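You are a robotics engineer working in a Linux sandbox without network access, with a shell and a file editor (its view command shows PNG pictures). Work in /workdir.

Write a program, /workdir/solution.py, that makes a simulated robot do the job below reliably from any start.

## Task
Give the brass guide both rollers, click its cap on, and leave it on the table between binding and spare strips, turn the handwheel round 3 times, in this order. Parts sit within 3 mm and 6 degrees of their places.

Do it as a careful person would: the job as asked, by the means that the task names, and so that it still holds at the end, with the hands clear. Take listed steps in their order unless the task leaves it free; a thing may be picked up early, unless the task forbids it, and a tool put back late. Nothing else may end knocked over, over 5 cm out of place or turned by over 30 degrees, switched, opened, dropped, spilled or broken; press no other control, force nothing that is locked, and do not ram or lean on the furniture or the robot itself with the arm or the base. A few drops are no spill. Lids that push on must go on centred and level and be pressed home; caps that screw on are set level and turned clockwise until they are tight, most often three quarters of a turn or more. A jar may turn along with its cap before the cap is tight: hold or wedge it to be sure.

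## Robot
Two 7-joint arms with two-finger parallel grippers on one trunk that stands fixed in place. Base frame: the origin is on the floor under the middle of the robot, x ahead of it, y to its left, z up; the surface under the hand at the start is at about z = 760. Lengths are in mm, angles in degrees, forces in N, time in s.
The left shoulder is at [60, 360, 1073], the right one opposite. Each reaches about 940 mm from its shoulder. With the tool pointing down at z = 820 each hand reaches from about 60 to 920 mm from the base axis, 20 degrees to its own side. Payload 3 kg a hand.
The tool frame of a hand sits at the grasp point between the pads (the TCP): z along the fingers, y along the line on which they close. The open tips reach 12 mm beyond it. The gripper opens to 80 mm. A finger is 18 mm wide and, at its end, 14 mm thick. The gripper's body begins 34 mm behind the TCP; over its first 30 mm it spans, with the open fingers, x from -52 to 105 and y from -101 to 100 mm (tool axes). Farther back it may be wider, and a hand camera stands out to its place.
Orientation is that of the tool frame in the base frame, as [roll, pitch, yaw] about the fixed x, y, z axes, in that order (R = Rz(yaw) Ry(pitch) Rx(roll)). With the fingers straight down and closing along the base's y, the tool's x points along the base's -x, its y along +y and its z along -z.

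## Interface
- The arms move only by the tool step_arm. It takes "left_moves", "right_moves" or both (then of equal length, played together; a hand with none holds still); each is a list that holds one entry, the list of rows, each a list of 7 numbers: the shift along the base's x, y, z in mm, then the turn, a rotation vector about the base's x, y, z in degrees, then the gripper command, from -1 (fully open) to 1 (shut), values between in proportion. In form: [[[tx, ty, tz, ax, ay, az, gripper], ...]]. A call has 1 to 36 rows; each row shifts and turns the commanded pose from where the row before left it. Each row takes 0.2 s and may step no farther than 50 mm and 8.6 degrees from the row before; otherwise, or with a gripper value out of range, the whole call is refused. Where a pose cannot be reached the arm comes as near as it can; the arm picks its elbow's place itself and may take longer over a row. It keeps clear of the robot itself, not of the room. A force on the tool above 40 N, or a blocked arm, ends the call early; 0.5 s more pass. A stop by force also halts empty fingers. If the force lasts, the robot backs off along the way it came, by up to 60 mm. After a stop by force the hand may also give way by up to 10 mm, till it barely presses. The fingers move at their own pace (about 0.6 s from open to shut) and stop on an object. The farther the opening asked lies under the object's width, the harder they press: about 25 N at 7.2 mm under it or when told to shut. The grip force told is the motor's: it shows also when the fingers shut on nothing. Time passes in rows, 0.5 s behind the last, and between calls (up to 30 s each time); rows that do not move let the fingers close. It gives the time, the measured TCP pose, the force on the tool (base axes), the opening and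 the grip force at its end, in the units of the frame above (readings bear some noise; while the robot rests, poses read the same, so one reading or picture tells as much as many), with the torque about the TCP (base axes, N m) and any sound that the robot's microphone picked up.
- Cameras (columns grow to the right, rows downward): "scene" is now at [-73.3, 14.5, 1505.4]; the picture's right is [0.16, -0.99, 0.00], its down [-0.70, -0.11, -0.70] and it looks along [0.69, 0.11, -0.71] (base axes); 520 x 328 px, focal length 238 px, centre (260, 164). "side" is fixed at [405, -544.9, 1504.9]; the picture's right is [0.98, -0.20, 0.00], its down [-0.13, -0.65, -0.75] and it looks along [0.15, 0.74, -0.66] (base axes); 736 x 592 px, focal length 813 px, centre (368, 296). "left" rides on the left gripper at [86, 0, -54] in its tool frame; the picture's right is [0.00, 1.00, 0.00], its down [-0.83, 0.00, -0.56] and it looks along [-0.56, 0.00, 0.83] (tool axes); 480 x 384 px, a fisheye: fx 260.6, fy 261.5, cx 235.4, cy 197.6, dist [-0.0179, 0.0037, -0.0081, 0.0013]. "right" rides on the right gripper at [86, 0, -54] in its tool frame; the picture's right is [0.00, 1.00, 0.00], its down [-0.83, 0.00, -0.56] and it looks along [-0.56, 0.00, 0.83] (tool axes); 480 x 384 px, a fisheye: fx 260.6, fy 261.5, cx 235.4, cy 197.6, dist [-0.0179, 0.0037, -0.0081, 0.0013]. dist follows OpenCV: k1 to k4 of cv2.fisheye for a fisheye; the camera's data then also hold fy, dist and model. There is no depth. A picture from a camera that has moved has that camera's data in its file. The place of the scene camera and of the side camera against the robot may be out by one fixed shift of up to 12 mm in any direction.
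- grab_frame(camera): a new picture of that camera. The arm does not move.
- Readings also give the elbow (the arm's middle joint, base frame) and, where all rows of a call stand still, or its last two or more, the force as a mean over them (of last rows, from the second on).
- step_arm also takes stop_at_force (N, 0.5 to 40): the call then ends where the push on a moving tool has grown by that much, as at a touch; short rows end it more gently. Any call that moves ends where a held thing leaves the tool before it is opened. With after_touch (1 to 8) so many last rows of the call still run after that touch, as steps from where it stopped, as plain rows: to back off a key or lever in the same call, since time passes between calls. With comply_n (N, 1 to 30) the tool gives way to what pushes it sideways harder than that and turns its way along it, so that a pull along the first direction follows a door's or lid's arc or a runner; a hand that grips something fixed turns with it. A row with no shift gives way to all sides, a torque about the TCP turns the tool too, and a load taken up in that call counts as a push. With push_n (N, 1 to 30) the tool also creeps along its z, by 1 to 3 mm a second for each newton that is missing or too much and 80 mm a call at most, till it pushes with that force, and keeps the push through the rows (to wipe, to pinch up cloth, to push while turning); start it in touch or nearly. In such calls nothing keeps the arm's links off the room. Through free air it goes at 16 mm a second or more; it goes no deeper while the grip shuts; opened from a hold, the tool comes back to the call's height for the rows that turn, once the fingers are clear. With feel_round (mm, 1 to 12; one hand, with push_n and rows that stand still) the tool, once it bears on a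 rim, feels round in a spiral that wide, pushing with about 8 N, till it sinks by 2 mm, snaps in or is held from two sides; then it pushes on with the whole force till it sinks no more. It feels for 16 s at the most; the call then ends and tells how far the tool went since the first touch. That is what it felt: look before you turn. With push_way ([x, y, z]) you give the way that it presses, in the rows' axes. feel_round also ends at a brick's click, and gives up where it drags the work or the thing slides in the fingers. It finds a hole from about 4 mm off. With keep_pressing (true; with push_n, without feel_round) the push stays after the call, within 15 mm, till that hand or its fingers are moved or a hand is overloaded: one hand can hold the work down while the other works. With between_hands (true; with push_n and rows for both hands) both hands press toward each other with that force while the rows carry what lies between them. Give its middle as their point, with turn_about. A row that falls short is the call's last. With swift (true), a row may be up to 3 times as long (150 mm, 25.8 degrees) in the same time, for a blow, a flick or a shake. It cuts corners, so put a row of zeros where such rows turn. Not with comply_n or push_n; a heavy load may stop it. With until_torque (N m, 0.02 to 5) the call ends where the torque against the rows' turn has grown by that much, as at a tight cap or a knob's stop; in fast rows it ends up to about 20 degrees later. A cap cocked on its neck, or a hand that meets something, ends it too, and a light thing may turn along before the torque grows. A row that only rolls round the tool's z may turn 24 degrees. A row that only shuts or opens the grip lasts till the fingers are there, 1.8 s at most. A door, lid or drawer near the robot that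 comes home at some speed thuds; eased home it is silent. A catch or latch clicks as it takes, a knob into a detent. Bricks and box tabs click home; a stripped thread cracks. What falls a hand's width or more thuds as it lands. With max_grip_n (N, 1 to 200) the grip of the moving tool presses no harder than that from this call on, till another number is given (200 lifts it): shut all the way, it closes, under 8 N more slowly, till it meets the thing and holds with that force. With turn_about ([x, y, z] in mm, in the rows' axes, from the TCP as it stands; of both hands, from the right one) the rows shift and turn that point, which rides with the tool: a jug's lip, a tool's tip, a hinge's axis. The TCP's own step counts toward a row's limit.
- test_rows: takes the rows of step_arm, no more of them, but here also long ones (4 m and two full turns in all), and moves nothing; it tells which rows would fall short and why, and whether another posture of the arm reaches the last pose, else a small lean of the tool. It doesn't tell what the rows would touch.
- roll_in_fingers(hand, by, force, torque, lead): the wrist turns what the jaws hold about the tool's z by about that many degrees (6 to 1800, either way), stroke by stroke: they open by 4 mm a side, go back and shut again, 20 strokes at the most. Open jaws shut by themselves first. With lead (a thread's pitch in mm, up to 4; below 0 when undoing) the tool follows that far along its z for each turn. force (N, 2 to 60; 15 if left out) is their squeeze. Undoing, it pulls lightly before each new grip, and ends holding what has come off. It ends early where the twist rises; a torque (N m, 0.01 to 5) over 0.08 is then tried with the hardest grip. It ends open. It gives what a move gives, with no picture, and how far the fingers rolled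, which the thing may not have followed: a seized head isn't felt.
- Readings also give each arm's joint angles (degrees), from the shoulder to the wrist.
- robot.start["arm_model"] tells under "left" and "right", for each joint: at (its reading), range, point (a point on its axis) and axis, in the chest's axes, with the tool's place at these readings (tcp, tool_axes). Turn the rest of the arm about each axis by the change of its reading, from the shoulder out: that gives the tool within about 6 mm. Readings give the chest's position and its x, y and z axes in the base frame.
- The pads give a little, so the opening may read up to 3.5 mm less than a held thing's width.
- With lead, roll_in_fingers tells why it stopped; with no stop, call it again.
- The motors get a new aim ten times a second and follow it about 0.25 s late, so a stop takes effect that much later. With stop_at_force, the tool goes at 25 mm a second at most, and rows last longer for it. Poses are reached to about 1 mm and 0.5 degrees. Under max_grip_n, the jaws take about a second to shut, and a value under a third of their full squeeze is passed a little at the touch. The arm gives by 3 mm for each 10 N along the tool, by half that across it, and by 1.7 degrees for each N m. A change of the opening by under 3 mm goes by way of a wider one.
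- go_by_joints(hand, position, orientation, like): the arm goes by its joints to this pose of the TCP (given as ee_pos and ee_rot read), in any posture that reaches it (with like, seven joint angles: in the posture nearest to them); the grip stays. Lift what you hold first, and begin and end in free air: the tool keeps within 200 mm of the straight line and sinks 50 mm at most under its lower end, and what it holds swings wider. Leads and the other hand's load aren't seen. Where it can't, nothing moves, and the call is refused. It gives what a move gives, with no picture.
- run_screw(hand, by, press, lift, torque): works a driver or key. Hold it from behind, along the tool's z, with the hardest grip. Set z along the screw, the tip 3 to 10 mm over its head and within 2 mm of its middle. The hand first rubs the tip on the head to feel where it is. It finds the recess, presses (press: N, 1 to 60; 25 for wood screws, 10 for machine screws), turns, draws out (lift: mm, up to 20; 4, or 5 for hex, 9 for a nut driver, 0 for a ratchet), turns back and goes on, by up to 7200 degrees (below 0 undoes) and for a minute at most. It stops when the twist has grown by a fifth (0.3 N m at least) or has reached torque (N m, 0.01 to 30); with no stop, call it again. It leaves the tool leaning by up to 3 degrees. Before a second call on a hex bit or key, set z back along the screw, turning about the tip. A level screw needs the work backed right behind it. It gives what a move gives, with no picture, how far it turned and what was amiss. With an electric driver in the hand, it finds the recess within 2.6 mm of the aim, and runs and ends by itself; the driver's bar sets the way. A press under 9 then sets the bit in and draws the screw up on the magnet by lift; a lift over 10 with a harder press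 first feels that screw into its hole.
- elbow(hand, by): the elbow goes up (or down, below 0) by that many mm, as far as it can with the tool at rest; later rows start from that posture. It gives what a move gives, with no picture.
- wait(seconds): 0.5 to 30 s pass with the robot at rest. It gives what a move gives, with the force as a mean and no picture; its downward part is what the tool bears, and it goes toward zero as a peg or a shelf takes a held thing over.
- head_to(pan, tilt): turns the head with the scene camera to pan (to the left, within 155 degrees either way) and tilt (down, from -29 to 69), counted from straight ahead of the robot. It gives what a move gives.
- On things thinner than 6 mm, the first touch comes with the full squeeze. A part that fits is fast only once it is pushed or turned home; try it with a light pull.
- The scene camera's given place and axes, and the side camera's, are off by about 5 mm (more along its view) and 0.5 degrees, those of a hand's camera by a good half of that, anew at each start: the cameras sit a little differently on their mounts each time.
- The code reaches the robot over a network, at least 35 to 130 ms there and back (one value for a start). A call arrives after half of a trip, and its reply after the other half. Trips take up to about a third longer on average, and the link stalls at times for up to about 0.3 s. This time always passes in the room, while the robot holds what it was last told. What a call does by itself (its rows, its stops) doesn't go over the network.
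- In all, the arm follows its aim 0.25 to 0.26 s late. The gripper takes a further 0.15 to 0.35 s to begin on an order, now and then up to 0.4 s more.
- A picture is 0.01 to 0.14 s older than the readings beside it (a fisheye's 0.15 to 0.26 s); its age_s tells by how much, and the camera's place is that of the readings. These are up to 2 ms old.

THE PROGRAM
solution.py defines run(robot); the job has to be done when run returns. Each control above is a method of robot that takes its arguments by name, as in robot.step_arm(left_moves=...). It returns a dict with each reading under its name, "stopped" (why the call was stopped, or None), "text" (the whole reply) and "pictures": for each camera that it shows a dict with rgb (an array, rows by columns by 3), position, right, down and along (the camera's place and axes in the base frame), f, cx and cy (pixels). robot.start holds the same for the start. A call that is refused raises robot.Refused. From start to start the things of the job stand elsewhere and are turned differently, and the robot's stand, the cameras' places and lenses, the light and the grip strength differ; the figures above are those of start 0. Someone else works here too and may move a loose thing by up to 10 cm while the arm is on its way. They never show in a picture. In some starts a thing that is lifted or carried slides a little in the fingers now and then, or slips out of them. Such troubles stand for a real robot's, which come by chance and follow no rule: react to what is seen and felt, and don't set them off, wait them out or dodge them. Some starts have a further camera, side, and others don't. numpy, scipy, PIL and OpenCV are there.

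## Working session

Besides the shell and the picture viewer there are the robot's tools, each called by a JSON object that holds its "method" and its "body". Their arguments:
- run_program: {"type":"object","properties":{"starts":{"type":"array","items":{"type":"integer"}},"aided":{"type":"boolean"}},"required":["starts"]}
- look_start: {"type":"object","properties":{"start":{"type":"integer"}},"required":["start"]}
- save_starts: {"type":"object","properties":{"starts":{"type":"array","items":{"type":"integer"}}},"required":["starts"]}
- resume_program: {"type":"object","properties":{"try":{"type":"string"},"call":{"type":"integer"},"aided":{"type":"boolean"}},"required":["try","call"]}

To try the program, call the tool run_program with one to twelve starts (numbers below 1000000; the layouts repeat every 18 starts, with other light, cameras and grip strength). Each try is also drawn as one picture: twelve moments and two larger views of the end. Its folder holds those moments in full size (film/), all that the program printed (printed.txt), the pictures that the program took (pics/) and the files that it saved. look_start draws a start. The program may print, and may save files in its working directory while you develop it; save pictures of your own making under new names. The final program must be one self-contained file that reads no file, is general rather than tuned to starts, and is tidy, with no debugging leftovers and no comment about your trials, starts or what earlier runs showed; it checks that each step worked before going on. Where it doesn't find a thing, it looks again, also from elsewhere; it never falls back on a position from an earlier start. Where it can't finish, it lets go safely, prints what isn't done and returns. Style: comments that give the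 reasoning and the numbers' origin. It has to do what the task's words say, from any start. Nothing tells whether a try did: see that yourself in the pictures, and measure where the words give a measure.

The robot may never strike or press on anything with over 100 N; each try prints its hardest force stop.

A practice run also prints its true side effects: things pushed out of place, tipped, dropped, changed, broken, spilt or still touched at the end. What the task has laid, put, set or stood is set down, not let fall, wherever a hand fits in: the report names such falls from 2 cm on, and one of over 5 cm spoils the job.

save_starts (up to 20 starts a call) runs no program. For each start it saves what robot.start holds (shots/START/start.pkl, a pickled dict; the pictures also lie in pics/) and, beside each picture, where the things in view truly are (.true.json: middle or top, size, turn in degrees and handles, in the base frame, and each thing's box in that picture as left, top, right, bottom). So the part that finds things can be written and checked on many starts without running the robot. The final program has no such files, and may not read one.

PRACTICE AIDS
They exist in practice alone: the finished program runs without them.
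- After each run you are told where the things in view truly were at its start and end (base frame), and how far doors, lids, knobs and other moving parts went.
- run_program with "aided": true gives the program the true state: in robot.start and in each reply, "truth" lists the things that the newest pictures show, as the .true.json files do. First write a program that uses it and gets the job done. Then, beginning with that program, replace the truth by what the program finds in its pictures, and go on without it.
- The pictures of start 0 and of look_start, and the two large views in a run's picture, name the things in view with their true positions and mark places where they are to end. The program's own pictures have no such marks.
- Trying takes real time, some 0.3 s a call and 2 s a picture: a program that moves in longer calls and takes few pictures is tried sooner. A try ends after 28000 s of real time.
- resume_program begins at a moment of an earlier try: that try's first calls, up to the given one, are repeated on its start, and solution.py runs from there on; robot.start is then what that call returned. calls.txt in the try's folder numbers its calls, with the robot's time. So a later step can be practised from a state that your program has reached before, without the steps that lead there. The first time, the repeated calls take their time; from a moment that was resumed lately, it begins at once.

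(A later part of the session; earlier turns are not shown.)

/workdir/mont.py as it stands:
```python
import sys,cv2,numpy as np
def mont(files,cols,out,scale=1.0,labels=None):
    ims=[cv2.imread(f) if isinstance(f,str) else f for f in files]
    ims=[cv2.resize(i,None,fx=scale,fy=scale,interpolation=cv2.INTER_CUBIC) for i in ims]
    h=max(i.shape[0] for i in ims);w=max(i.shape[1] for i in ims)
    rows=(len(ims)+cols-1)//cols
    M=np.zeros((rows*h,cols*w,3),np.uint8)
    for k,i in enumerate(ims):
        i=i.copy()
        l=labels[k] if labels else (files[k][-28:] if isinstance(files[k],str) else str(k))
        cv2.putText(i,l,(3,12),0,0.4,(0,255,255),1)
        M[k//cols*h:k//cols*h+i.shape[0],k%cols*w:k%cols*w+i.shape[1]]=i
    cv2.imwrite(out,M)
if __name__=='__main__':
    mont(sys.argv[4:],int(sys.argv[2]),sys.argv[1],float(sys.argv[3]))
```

View /workdir/v/a.png

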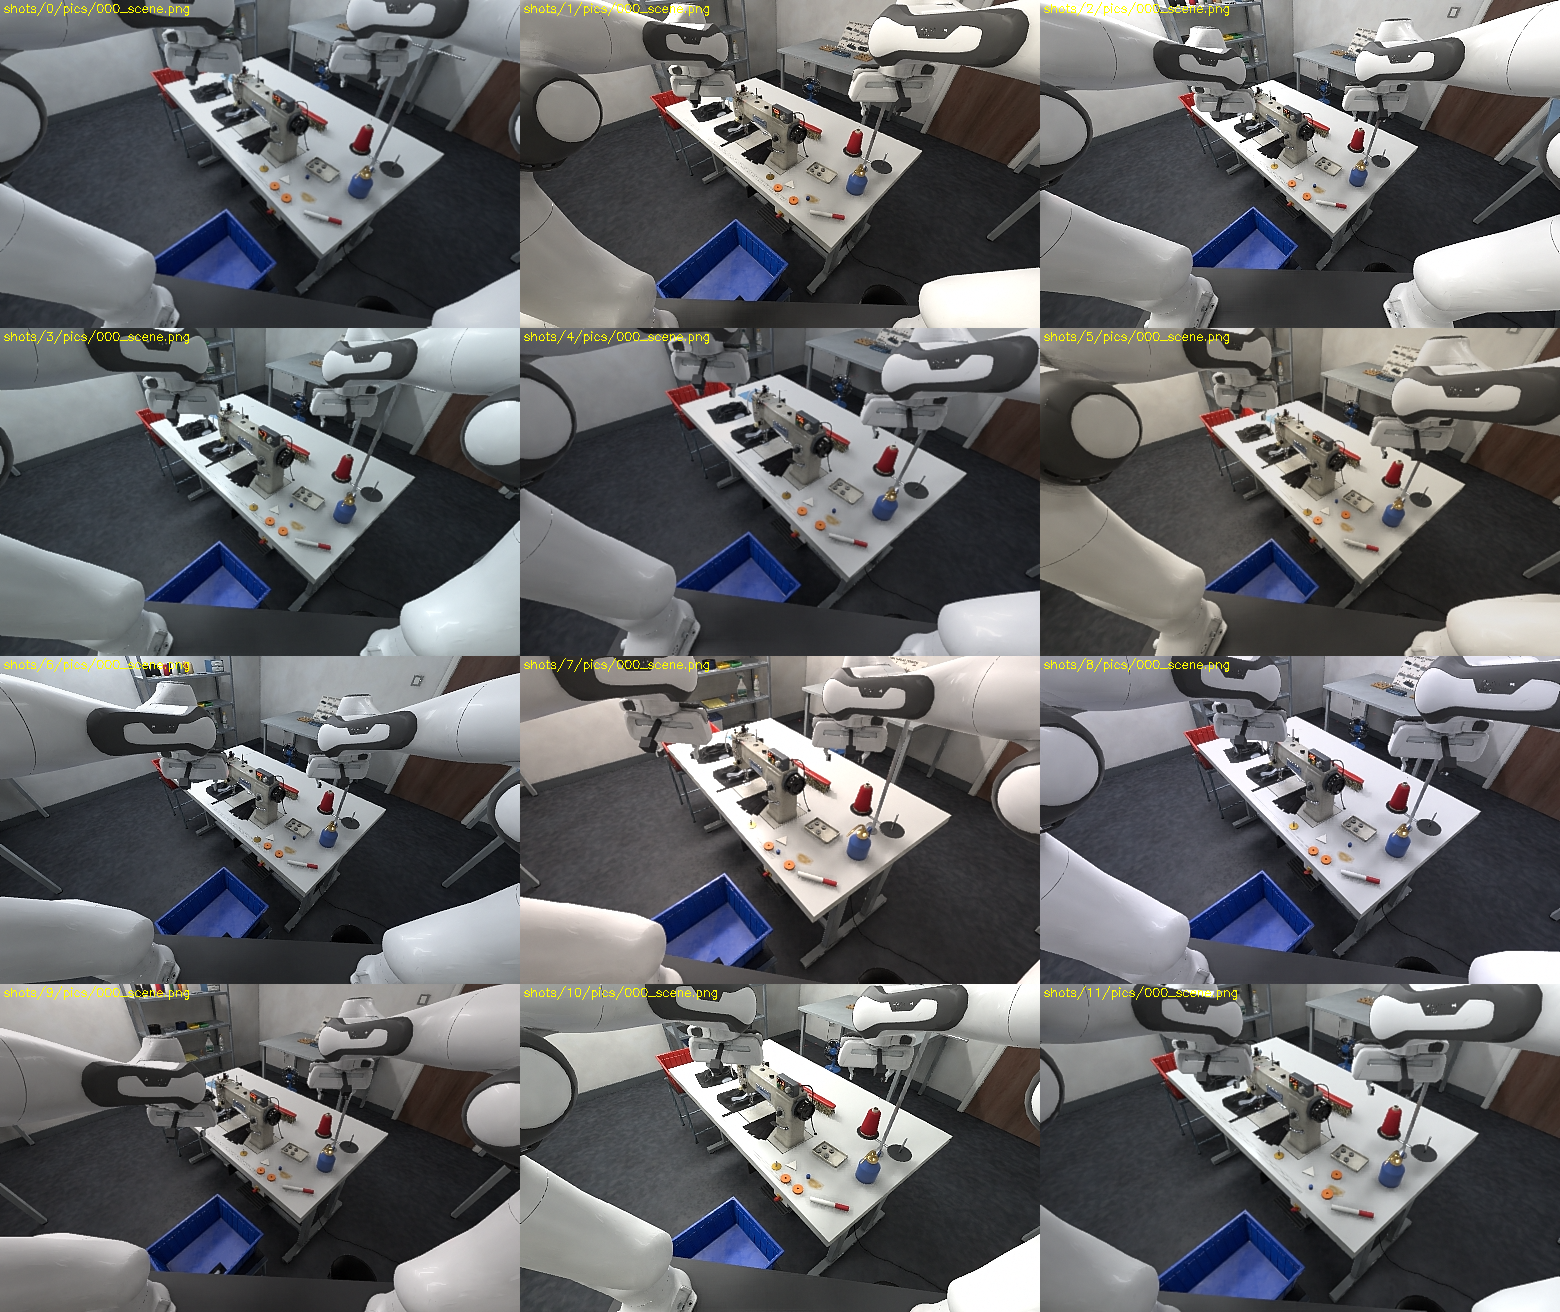

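View /workdir/v/b.png

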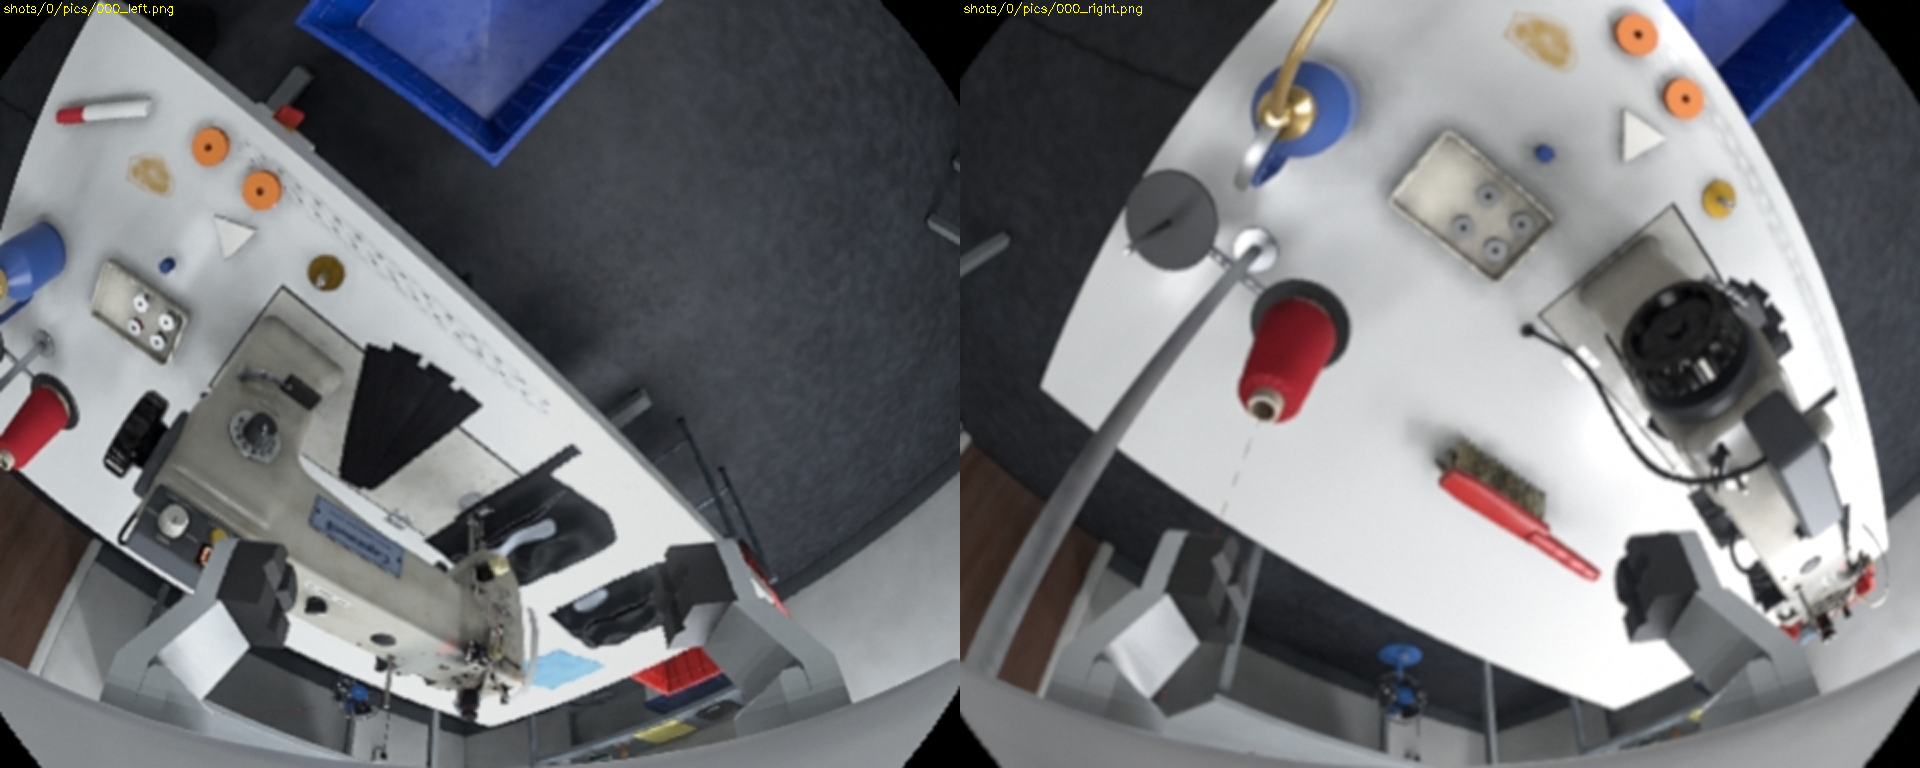

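```bash
cd /workdir; cat > xlib.py <<'E'
import numpy as np, pickle, cv2
from scipy.spatial.transform import Rotation as Rot
def rotm(e): return Rot.from_euler('xyz',e,degrees=True).as_matrix()
def unit(v): v=np.asarray(v,float); return v/np.linalg.norm(v)
def frame(z,x):
    z=unit(z); x=np.asarray(x,float); x=unit(x-z*(x@z)); return np.c_[x,np.cross(z,x),z]
class X:
    def __init__(s,robot):
        s.r=robot; s.last=robot.start; s.g={'left':-1,'right':-1}; s.shots=[]
    def pose(s,h): return np.array(s.last[h+'_ee_pos'],float),rotm(s.last[h+'_ee_rot'])
    def move(s,h,p,R=None,step=40,**kw):
        p0,R0=s.pose(h)
        if R is None: R=R0
        d=np.asarray(p,float)-p0; rv=Rot.from_matrix(R@R0.T).as_rotvec(degrees=True)
        n=int(max(1,np.ceil(np.linalg.norm(d)/step),np.ceil(np.linalg.norm(rv)/8)))
        rows=[[*(d/n),*(rv/n),s.g[h]]]*n
        rows=[[float(v) for v in r] for r in rows]
        s.last=s.r.step_arm(**{h+'_moves':[rows]},**kw)
        p1,R1=s.pose(h)
        print(h,'to',np.round(p,1),'err',np.round(p1-p,1),np.round(Rot.from_matrix(R1@R.T).as_rotvec(degrees=True),2),s.last['stopped'],s.last[h+'_joint angles'],s.last[h+'_force'],list(s.last.get('pictures',{})),s.last['t'])
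        return s.last
    def grip(s,h,g,**kw):
        s.g[h]=g
        s.last=s.r.step_arm(**{h+'_moves':[[[0,0,0,0,0,0,g]]]},**kw)
        print('grip',s.last[h+'_width'],s.last[h+'_grip_force'],s.last['stopped'])
    def snap(s,cam):
        r=s.r.grab_frame(camera=cam); s.shots.append(r); pickle.dump(s.shots,open('shots.pkl','wb')); return r
U=unit([1,1,0]); W=unit([1,-1,0]); Z=np.array([0,0,1.])
E
cat > e1.py <<'E'
def run(robot):
    x=X(robot)
    O=np.array([697,-18,0.])
    def P(u,w,z): return O+u*U+w*W+z*Z
    def cam_at(h,c,target,xdir):
        # put the camera at c looking at target
        a=unit(target-c); xd=np.asarray(xdir,float); xd=unit(xd-a*(xd@a))
        z=0.8267*a+0.5626*xd; xx=-0.5626*a+0.8267*xd
        R=frame(z,xx); p=c-R@np.array([86,0,-54.])
        x.move(h,p,R); x.snap(h)
    h='left'
    r=x.move(h,P(150,-300,1100),frame(-Z,-W)); print(r['text']); print(r.keys())
    r=x.snap(h); print(r['text']); print(r.keys())
    cam_at(h,P(360,-330,1000),P(360,-100,780),-W)
    cam_at(h,P(300,-260,1100),P(300,-130,760),-W)
    cam_at(h,P(100,-330,1000),P(100,-50,900),-W)
    cam_at(h,P(0,-260,1000),P(0,0,950),Z*-1-W)
    cam_at(h,P(54,-290,880),P(54,-131,790),-W)
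    x.move(h,P(54,-200,810),frame(-Z,-W)); x.snap(h)
    x.move(h,P(-52,-158,810),frame(-Z,-W)); x.snap(h)
    x.move(h,P(-95,-70,810),frame(-Z,-W)); x.snap(h)
    x.move(h,P(-150,-200,950),frame(-Z,-W)); x.snap(h)
    x.move(h,P(-110,-100,950),frame(-Z,-U-W*.5)); x.snap(h)
    x.move(h,P(-90,-20,950),frame(-Z,-U)); x.snap(h)
    x.move(h,P(-150,-250,1000),frame(-Z,-W)); x.snap(h)
    cam_at(h,P(-280,-350,1000),P(-280,0,900),Z*-1-W)
    x.snap('side'); x.snap('scene')
E
cat xlib.py e1.py > solution.py
```

```text
(no output)
```

{"method": "run_program", "body": {"starts": [0], "aided": true}}

```text
start 0: the program ran to its end; ended at 24 s after 30 calls; force stops 0; side effects: none; picture: runs/002_start0/film.png
truly, at the start (base frame, mm): table between binding and spare strips top [856.0, 332.0, 760.0], turned -135.0 degrees; brass guide middle [643.0, 113.0, 777.0], turned -159.0 degrees; guide roller middle [549.0, 57.0, 765.0], turned -114.0 degrees; guide roller middle [497.0, 6.0, 765.0], turned -121.0 degrees; guide cap middle [618.0, -73.0, 768.0], turned -143.0 degrees; handwheel middle [698.0, -16.0, 962.0], turned to 0.0 degrees (shut 0.0, open 360.0); bobbin winder latch middle [752.0, 1.0, 1020.0], turned to -35.0 degrees (shut -35.0, open 10.0); speed dial middle [710.0, 53.0, 1037.0], turned to 0.0 degrees (shut -90.0, open 90.0); bobbin winder spindle middle [771.0, 28.0, 1014.0], turned to 0.0 degrees (shut 0.0, open 360.0); counter reset button middle [740.0, 75.0, 1025.0], slid to -0.0 (shut 0.0, open 3.0); red thread cone middle [760.0, -286.0, 890.0], turned -135.0 degrees; stitch length dial middle [713.0, 86.0, 928.0], turned to -15.0 degrees (shut -105.0, open 105.0); needle lamp switch middle [836.0, 129.0, 1015.0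], turned to -40.0 degrees (shut -40.0, open 40.0); oil can middle [551.0, -254.0, 853.0], turned -35.0 degrees; reverse lever middle [709.0, 87.0, 868.0], turned to -0.0 degrees (shut 0.0, open 25.0); empty bobbin middle [659.0, -122.0, 768.0], turned -135.0 degrees
truly, at the end (base frame, mm): table between binding and spare strips top [856.0, 332.0, 760.0], turned -135.0 degrees; brass guide middle [643.0, 113.0, 777.0], turned -159.0 degrees; guide roller middle [549.0, 57.0, 765.0], turned -114.0 degrees; guide roller middle [497.0, 6.0, 765.0], turned -121.0 degrees; guide cap middle [618.0, -73.0, 768.0], turned -143.0 degrees; handwheel middle [698.0, -16.0, 962.0], turned to 0.0 degrees (shut 0.0, open 360.0); bobbin winder latch middle [752.0, 1.0, 1020.0], turned to -35.0 degrees (shut -35.0, open 10.0); speed dial middle [710.0, 53.0, 1037.0], turned to 0.0 degrees (shut -90.0, open 90.0); marker pen middle [430.0, -122.0, 769.0], turned 169.0 degrees; bobbin winder spindle middle [771.0, 28.0, 1014.0], turned to 0.0 degrees (shut 0.0, open 360.0); marker cap middle [423.0, -172.0, 768.0], turned 169.0 degrees; counter reset button middle [740.0, 75.0, 1025.0], slid to -0.0 (shut 0.0, open 3.0); stitch button middle [758.0, 93.0, 1025.0], slid to -0.0 (shut 0.0, open 3.0); red thread cone middle [760.0, -286.0, 890.0], turned -135.0 degrees; stitch length dial middle [713.0, 86.0, 928.0], turned to -15.0 degrees (shut -105.0, open 105.0); white tailor's chalk middle [600.0, 11.0, 763.0], turned -115.0 degrees
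truly, parts that move: handwheel turns from 0 (shut) to 360 (open) degrees: 0 at the start, 0 to 0 on the way, 0 at the end; bobbin winder latch turns from -35 (shut) to 10 (open) degrees: -35 at the start, -35 to -35 on the way, -35 at the end; speed dial turns from -90 (shut) to 90 (open) degrees: 0 at the start, 0 to 0 on the way, 0 at the end; bobbin winder spindle turns from 0 (shut) to 360 (open) degrees: 0 at the start, 0 to 0 on the way, 0 at the end; counter reset button slides from 0 (shut) to 3 (open) mm: -0 at the start, -0 to -0 on the way, -0 at the end; stitch length dial turns from -105 (shut) to 105 (open) degrees: -15 at the start, -15 to -15 on the way, -15 at the end; needle lamp switch turns from -40 (shut) to 40 (open) degrees: -40 at the start, -40 to -40 on the way, -40 at the end; reverse lever turns from 0 (shut) to 25 (open) degrees: -0 at the start, -0 to -0 on the way, -0 at the end
 position: [0.1, -0.0, 1073.0]
chest axes: [[1.0, 0.0, 0.0001], [0.0, 1.0, 0.0001], [-0.0001, -0.0001, 1.0]]
head pan, tilt: [9.1, 45.4]
dict_keys(['stopped', 'text', 't', 'left_ee_pos', 'left_ee_rot', 'left_force', 'left_wrist_torque', 'left_width', 'left_grip_force', 'left_joint angles', 'left_elbow', 'right_ee_pos', 'right_ee_rot', 'right_force', 'right_wrist_torque', 'right_width', 'right_grip_force', 'right_joint angles', 'right_elbow', "left joints allow a turn about the tool's z of", 'chest position', 'chest axes', 'head pan, tilt', 'truth', 'pictures'])
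taken
dict_keys(['stopped', 'text', 'taken', 'truth', 'pictures'])
left to [785.7 402.5 965.1] err [-2.7  0.6 -1.3] [-0.18 -0.05  0.28] None [-4.2, 33.1, -1.1, 89.4, 13.0, 50.4, -57.5] [-0.5, 0.4, 1.1] [] 3.8
left to [ 775.7  327.6 1027.6] err [ 1.9 -1.8 -0.5] [ 0.06 -0.5   0.01] None [9.1, 42.2, -6.5, 61.3, -4.4, 86.2, -40.4] [0.1, 1.2, -0.9] [] 5.3
left to [ 606.   214.4 1007.1] err [-0.8  1.   4.4] [ 0.19 -0.04 -0.18] None [7.2, -0.6, 8.7, 136.9, 56.7, 20.0, -79.5] [0.8, 0.5, 0.3] [] 7.3
left to [ 583.2   95.8 1022.4] err [ 1.6  2.1 -3.9] [-0.02 -0.02  0.2 ] None [15.1, 2.9, 16.9, 132.4, 84.9, 8.5, -94.7] [1.4, -0.7, 0.7] [] 8.7
left to [601.6 153.8 869.6] err [-0.8 -2.2  1.9] [-0.15  0.23 -0.23] None [17.5, 20.0, 7.8, 131.0, 55.5, 8.1, -74.7] [-0.6, -0.2, 0.9] [] 10.2
left to [593.8 161.6 810. ] err [-0.1  0.4 -1.3] [-0.21  0.21 -0.1 ] None [41.2, 30.4, -19.9, 121.8, 20.1, 30.9, -38.6] [0.1, 0.2, 0.5] [] 11.6
left to [548.5  57.  810. ] err [-0.3 -0.6 -1.6] [0.28 0.14 0.2 ] None [50.9, 30.8, -18.2, 120.6, 17.5, 31.3, -24.8] [1.2, 1.0, -0.9] [] 12.8
left to [580.3 -35.7 810. ] err [ 2.3 -1.2  2.7] [ 0.07 -0.21  0.1 ] None [53.5, 40.7, -17.5, 101.7, 17.4, 40.1, -18.4] [0.4, -0.7, -0.7] [] 14.0
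left to [449.5  17.4 950. ] err [-2.9  0.7 -3.3] [-0.07 -0.35 -0.4 ] None [64.2, 4.9, -22.7, 133.2, 2.6, 42.0, -5.7] [0.5, 0.2, -0.4] [] 15.6
left to [548.5 -25.1 950. ] err [0.6 0.5 1.8] [-0.    0.32  0.06] None [64.9, 22.9, -29.1, 109.1, 14.2, 51.7, 47.4] [0.2, 0.2, 0.1] [] 17.8
left to [619.2 -67.5 950. ] err [-23.8  16.3   1.4] [-0.23 -0.2  -8.1 ] None [62.8, 32.3, -29.9, 95.7, 18.7, 56.7, 63.3] [0.6, 1.0, -0.3] [] 19.0
left to [ 414.2   52.7 1000. ] err [-0.9 -4.4 -0.8] [-0.21 -0.21 -0.2 ] None [64.7, -8.4, -23.1, 139.0, -4.4, 48.5, -0.6] [-1.0, 0.1, 0.1] [] 21.8
left to [ 322.7  -39.7 1013.6] err [3.1 1.2 3.4] [0.22 0.23 0.3 ] None [31.5, -14.8, 16.2, 155.7, -57.3, -1.9, 61.8] [0.1, -0.1, 0.3] [] 23.8
```

```bash
cd /workdir; ls -R runs/002_start0; head -30 runs/002_start0/printed.txt; cat runs/002_start0/calls.txt | head; cd runs/002_start0; F=(pics/*left.png); cd ../..; python3 mont.py v/a.png 2 2 $(ls runs/002_start0/pics/*left.png | sed -n 2,5p);  python3 mont.py v/b.png 2 2 $(ls runs/002_start0/pics/*left.png | sed -n 6,9p); python3 mont.py v/c.png 2 2 $(ls runs/002_start0/pics/*left.png | sed -n 10,14p)
```

```text
runs/002_start0:
calls.txt
film
film.png
pics
printed.txt
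shots.pkl
solution.py

runs/002_start0/film:
00_0s.png
01_5s.png
02_5s.png
03_12s.png
04_12s.png
05_18s.png
06_18s.png
07_24s.png
08_24s.png
09_24s.png
10_24s.png
11_24s.png

runs/002_start0/pics:
000_left.json
000_left.png
000_right.json
000_right.png
000_scene.json
000_scene.png
000_side.json
000_side.png
002_left.json
002_left.png
004_left.json
004_left.png
007_left.json
007_left.png
009_left.json
009_left.png
011_left.json
011_left.png
013_left.json
013_left.png
016_left.json
016_left.png
018_left.json
018_left.png
020_left.json
020_left.png
022_left.json
022_left.png
025_left.json
025_left.png
027_left.json
027_left.png
029_left.json
029_left.png
032_left.json
032_left.png
033_side.json
033_side.png
034_scene.json
034_scene.png
left to [ 590.9  300.2 1100. ] err [ 1.7 -0.7  0.1] [ 0.07  0.35 -0.2 ] None [6.2, -3.0, 0.3, 117.7, 0.0, 65.6, -38.7] [0.6, -1.1, 0.3] [] 1.8
t: 1.8
left_ee_pos: [592.6, 299.5, 1100.1]
left_ee_rot: [-179.8, -0.3, 134.8]
left_force: [0.6, -1.1, 0.3]
left_wrist_torque: [0.02, -0.05, 0.03]
left_width: 79.9
left_grip_force: 0.0
left_joint angles: [6.2, -3.0, 0.3, 117.7, 0.0, 65.6, -38.7]
left_elbow: [123.6, 350.1, 1390.0]
right_ee_pos: [643.7, -173.8, 1173.2]
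right_ee_rot: [-180.0, 0.0, -180.0]
right_force: [-0.2, 0.5, -0.1]
right_wrist_torque: [0.01, -0.03, 0.02]
right_width: 79.9
right_grip_force: 0.0
right_joint angles: [13.4, 9.3, 4.7, 91.6, -0.8, 79.1, 18.2]
right_elbow: [185.1, -324.9, 1372.5]
left joints allow a turn about the tool's z of: [170.0, -150.0]
chest position: [0.1, -0.0, 1073.0]
chest axes: [[1.0, 0.0, 0.0001], [0.0, 1.0, 0.0001], [-0.0001, -0.0001, 1.0]]
head pan, tilt: [9.1, 45.4]
dict_keys(['stopped', 'text', 't', 'left_ee_pos', 'left_ee_rot', 'left_force', 'left_wrist_torque', 'left_width', 'left_grip_force', 'left_joint angles', 'left_elbow', 'right_ee_pos', 'right_ee_rot', 'right_force', 'right_wrist_torque', 'right_width', 'right_grip_force', 'right_joint angles', 'right_elbow', "left joints allow a turn about the tool's z of", 'chest position', 'chest axes', 'head pan, tilt', 'truth', 'pictures'])
taken
dict_keys(['stopped', 'text', 'taken', 'truth', 'pictures'])
left to [785.7 402.5 965.1] err [-2.7  0.6 -1.3] [-0.18 -0.05  0.28] None [-4.2, 33.1, -1.1, 89.4, 13.0, 50.4, -57.5] [-0.5, 0.4, 1.1] [] 3.8
left to [ 775.7  327.6 1027.6] err [ 1.9 -1.8 -0.5] [ 0.06 -0.5   0.01] None [9.1, 42.2, -6.5, 61.3, -4.4, 86.2, -40.4] [0.1, 1.2, -0.9] [] 5.3
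left to [ 606.   214.4 1007.1] err [-0.8  1.   4.4] [ 0.19 -0.04 -0.18] None [7.2, -0.6, 8.7, 136.9, 56.7, 20.0, -79.5] [0.8, 0.5, 0.3] [] 7.3
left to [ 583.2   95.8 1022.4] err [ 1.6  2.1 -3.9] [-0.02 -0.02  0.2 ] None [15.1, 2.9, 16.9, 132.4, 84.9, 8.5, -94.7] [1.4, -0.7, 0.7] [] 8.7
left to [601.6 153.8 869.6] err [-0.8 -2.2  1.9] [-0.15  0.23 -0.23] None [17.5, 20.0, 7.8, 131.0, 55.5, 8.1, -74.7] [-0.6, -0.2, 0.9] [] 10.2
1 1.8 s step_arm
2 1.8 s grab_frame
3 3.8 s step_arm
4 3.9 s grab_frame
5 5.3 s step_arm
6 5.4 s grab_frame
7 7.3 s step_arm
8 7.4 s grab_frame
9 8.7 s step_arm
10 8.8 s grab_frame
```

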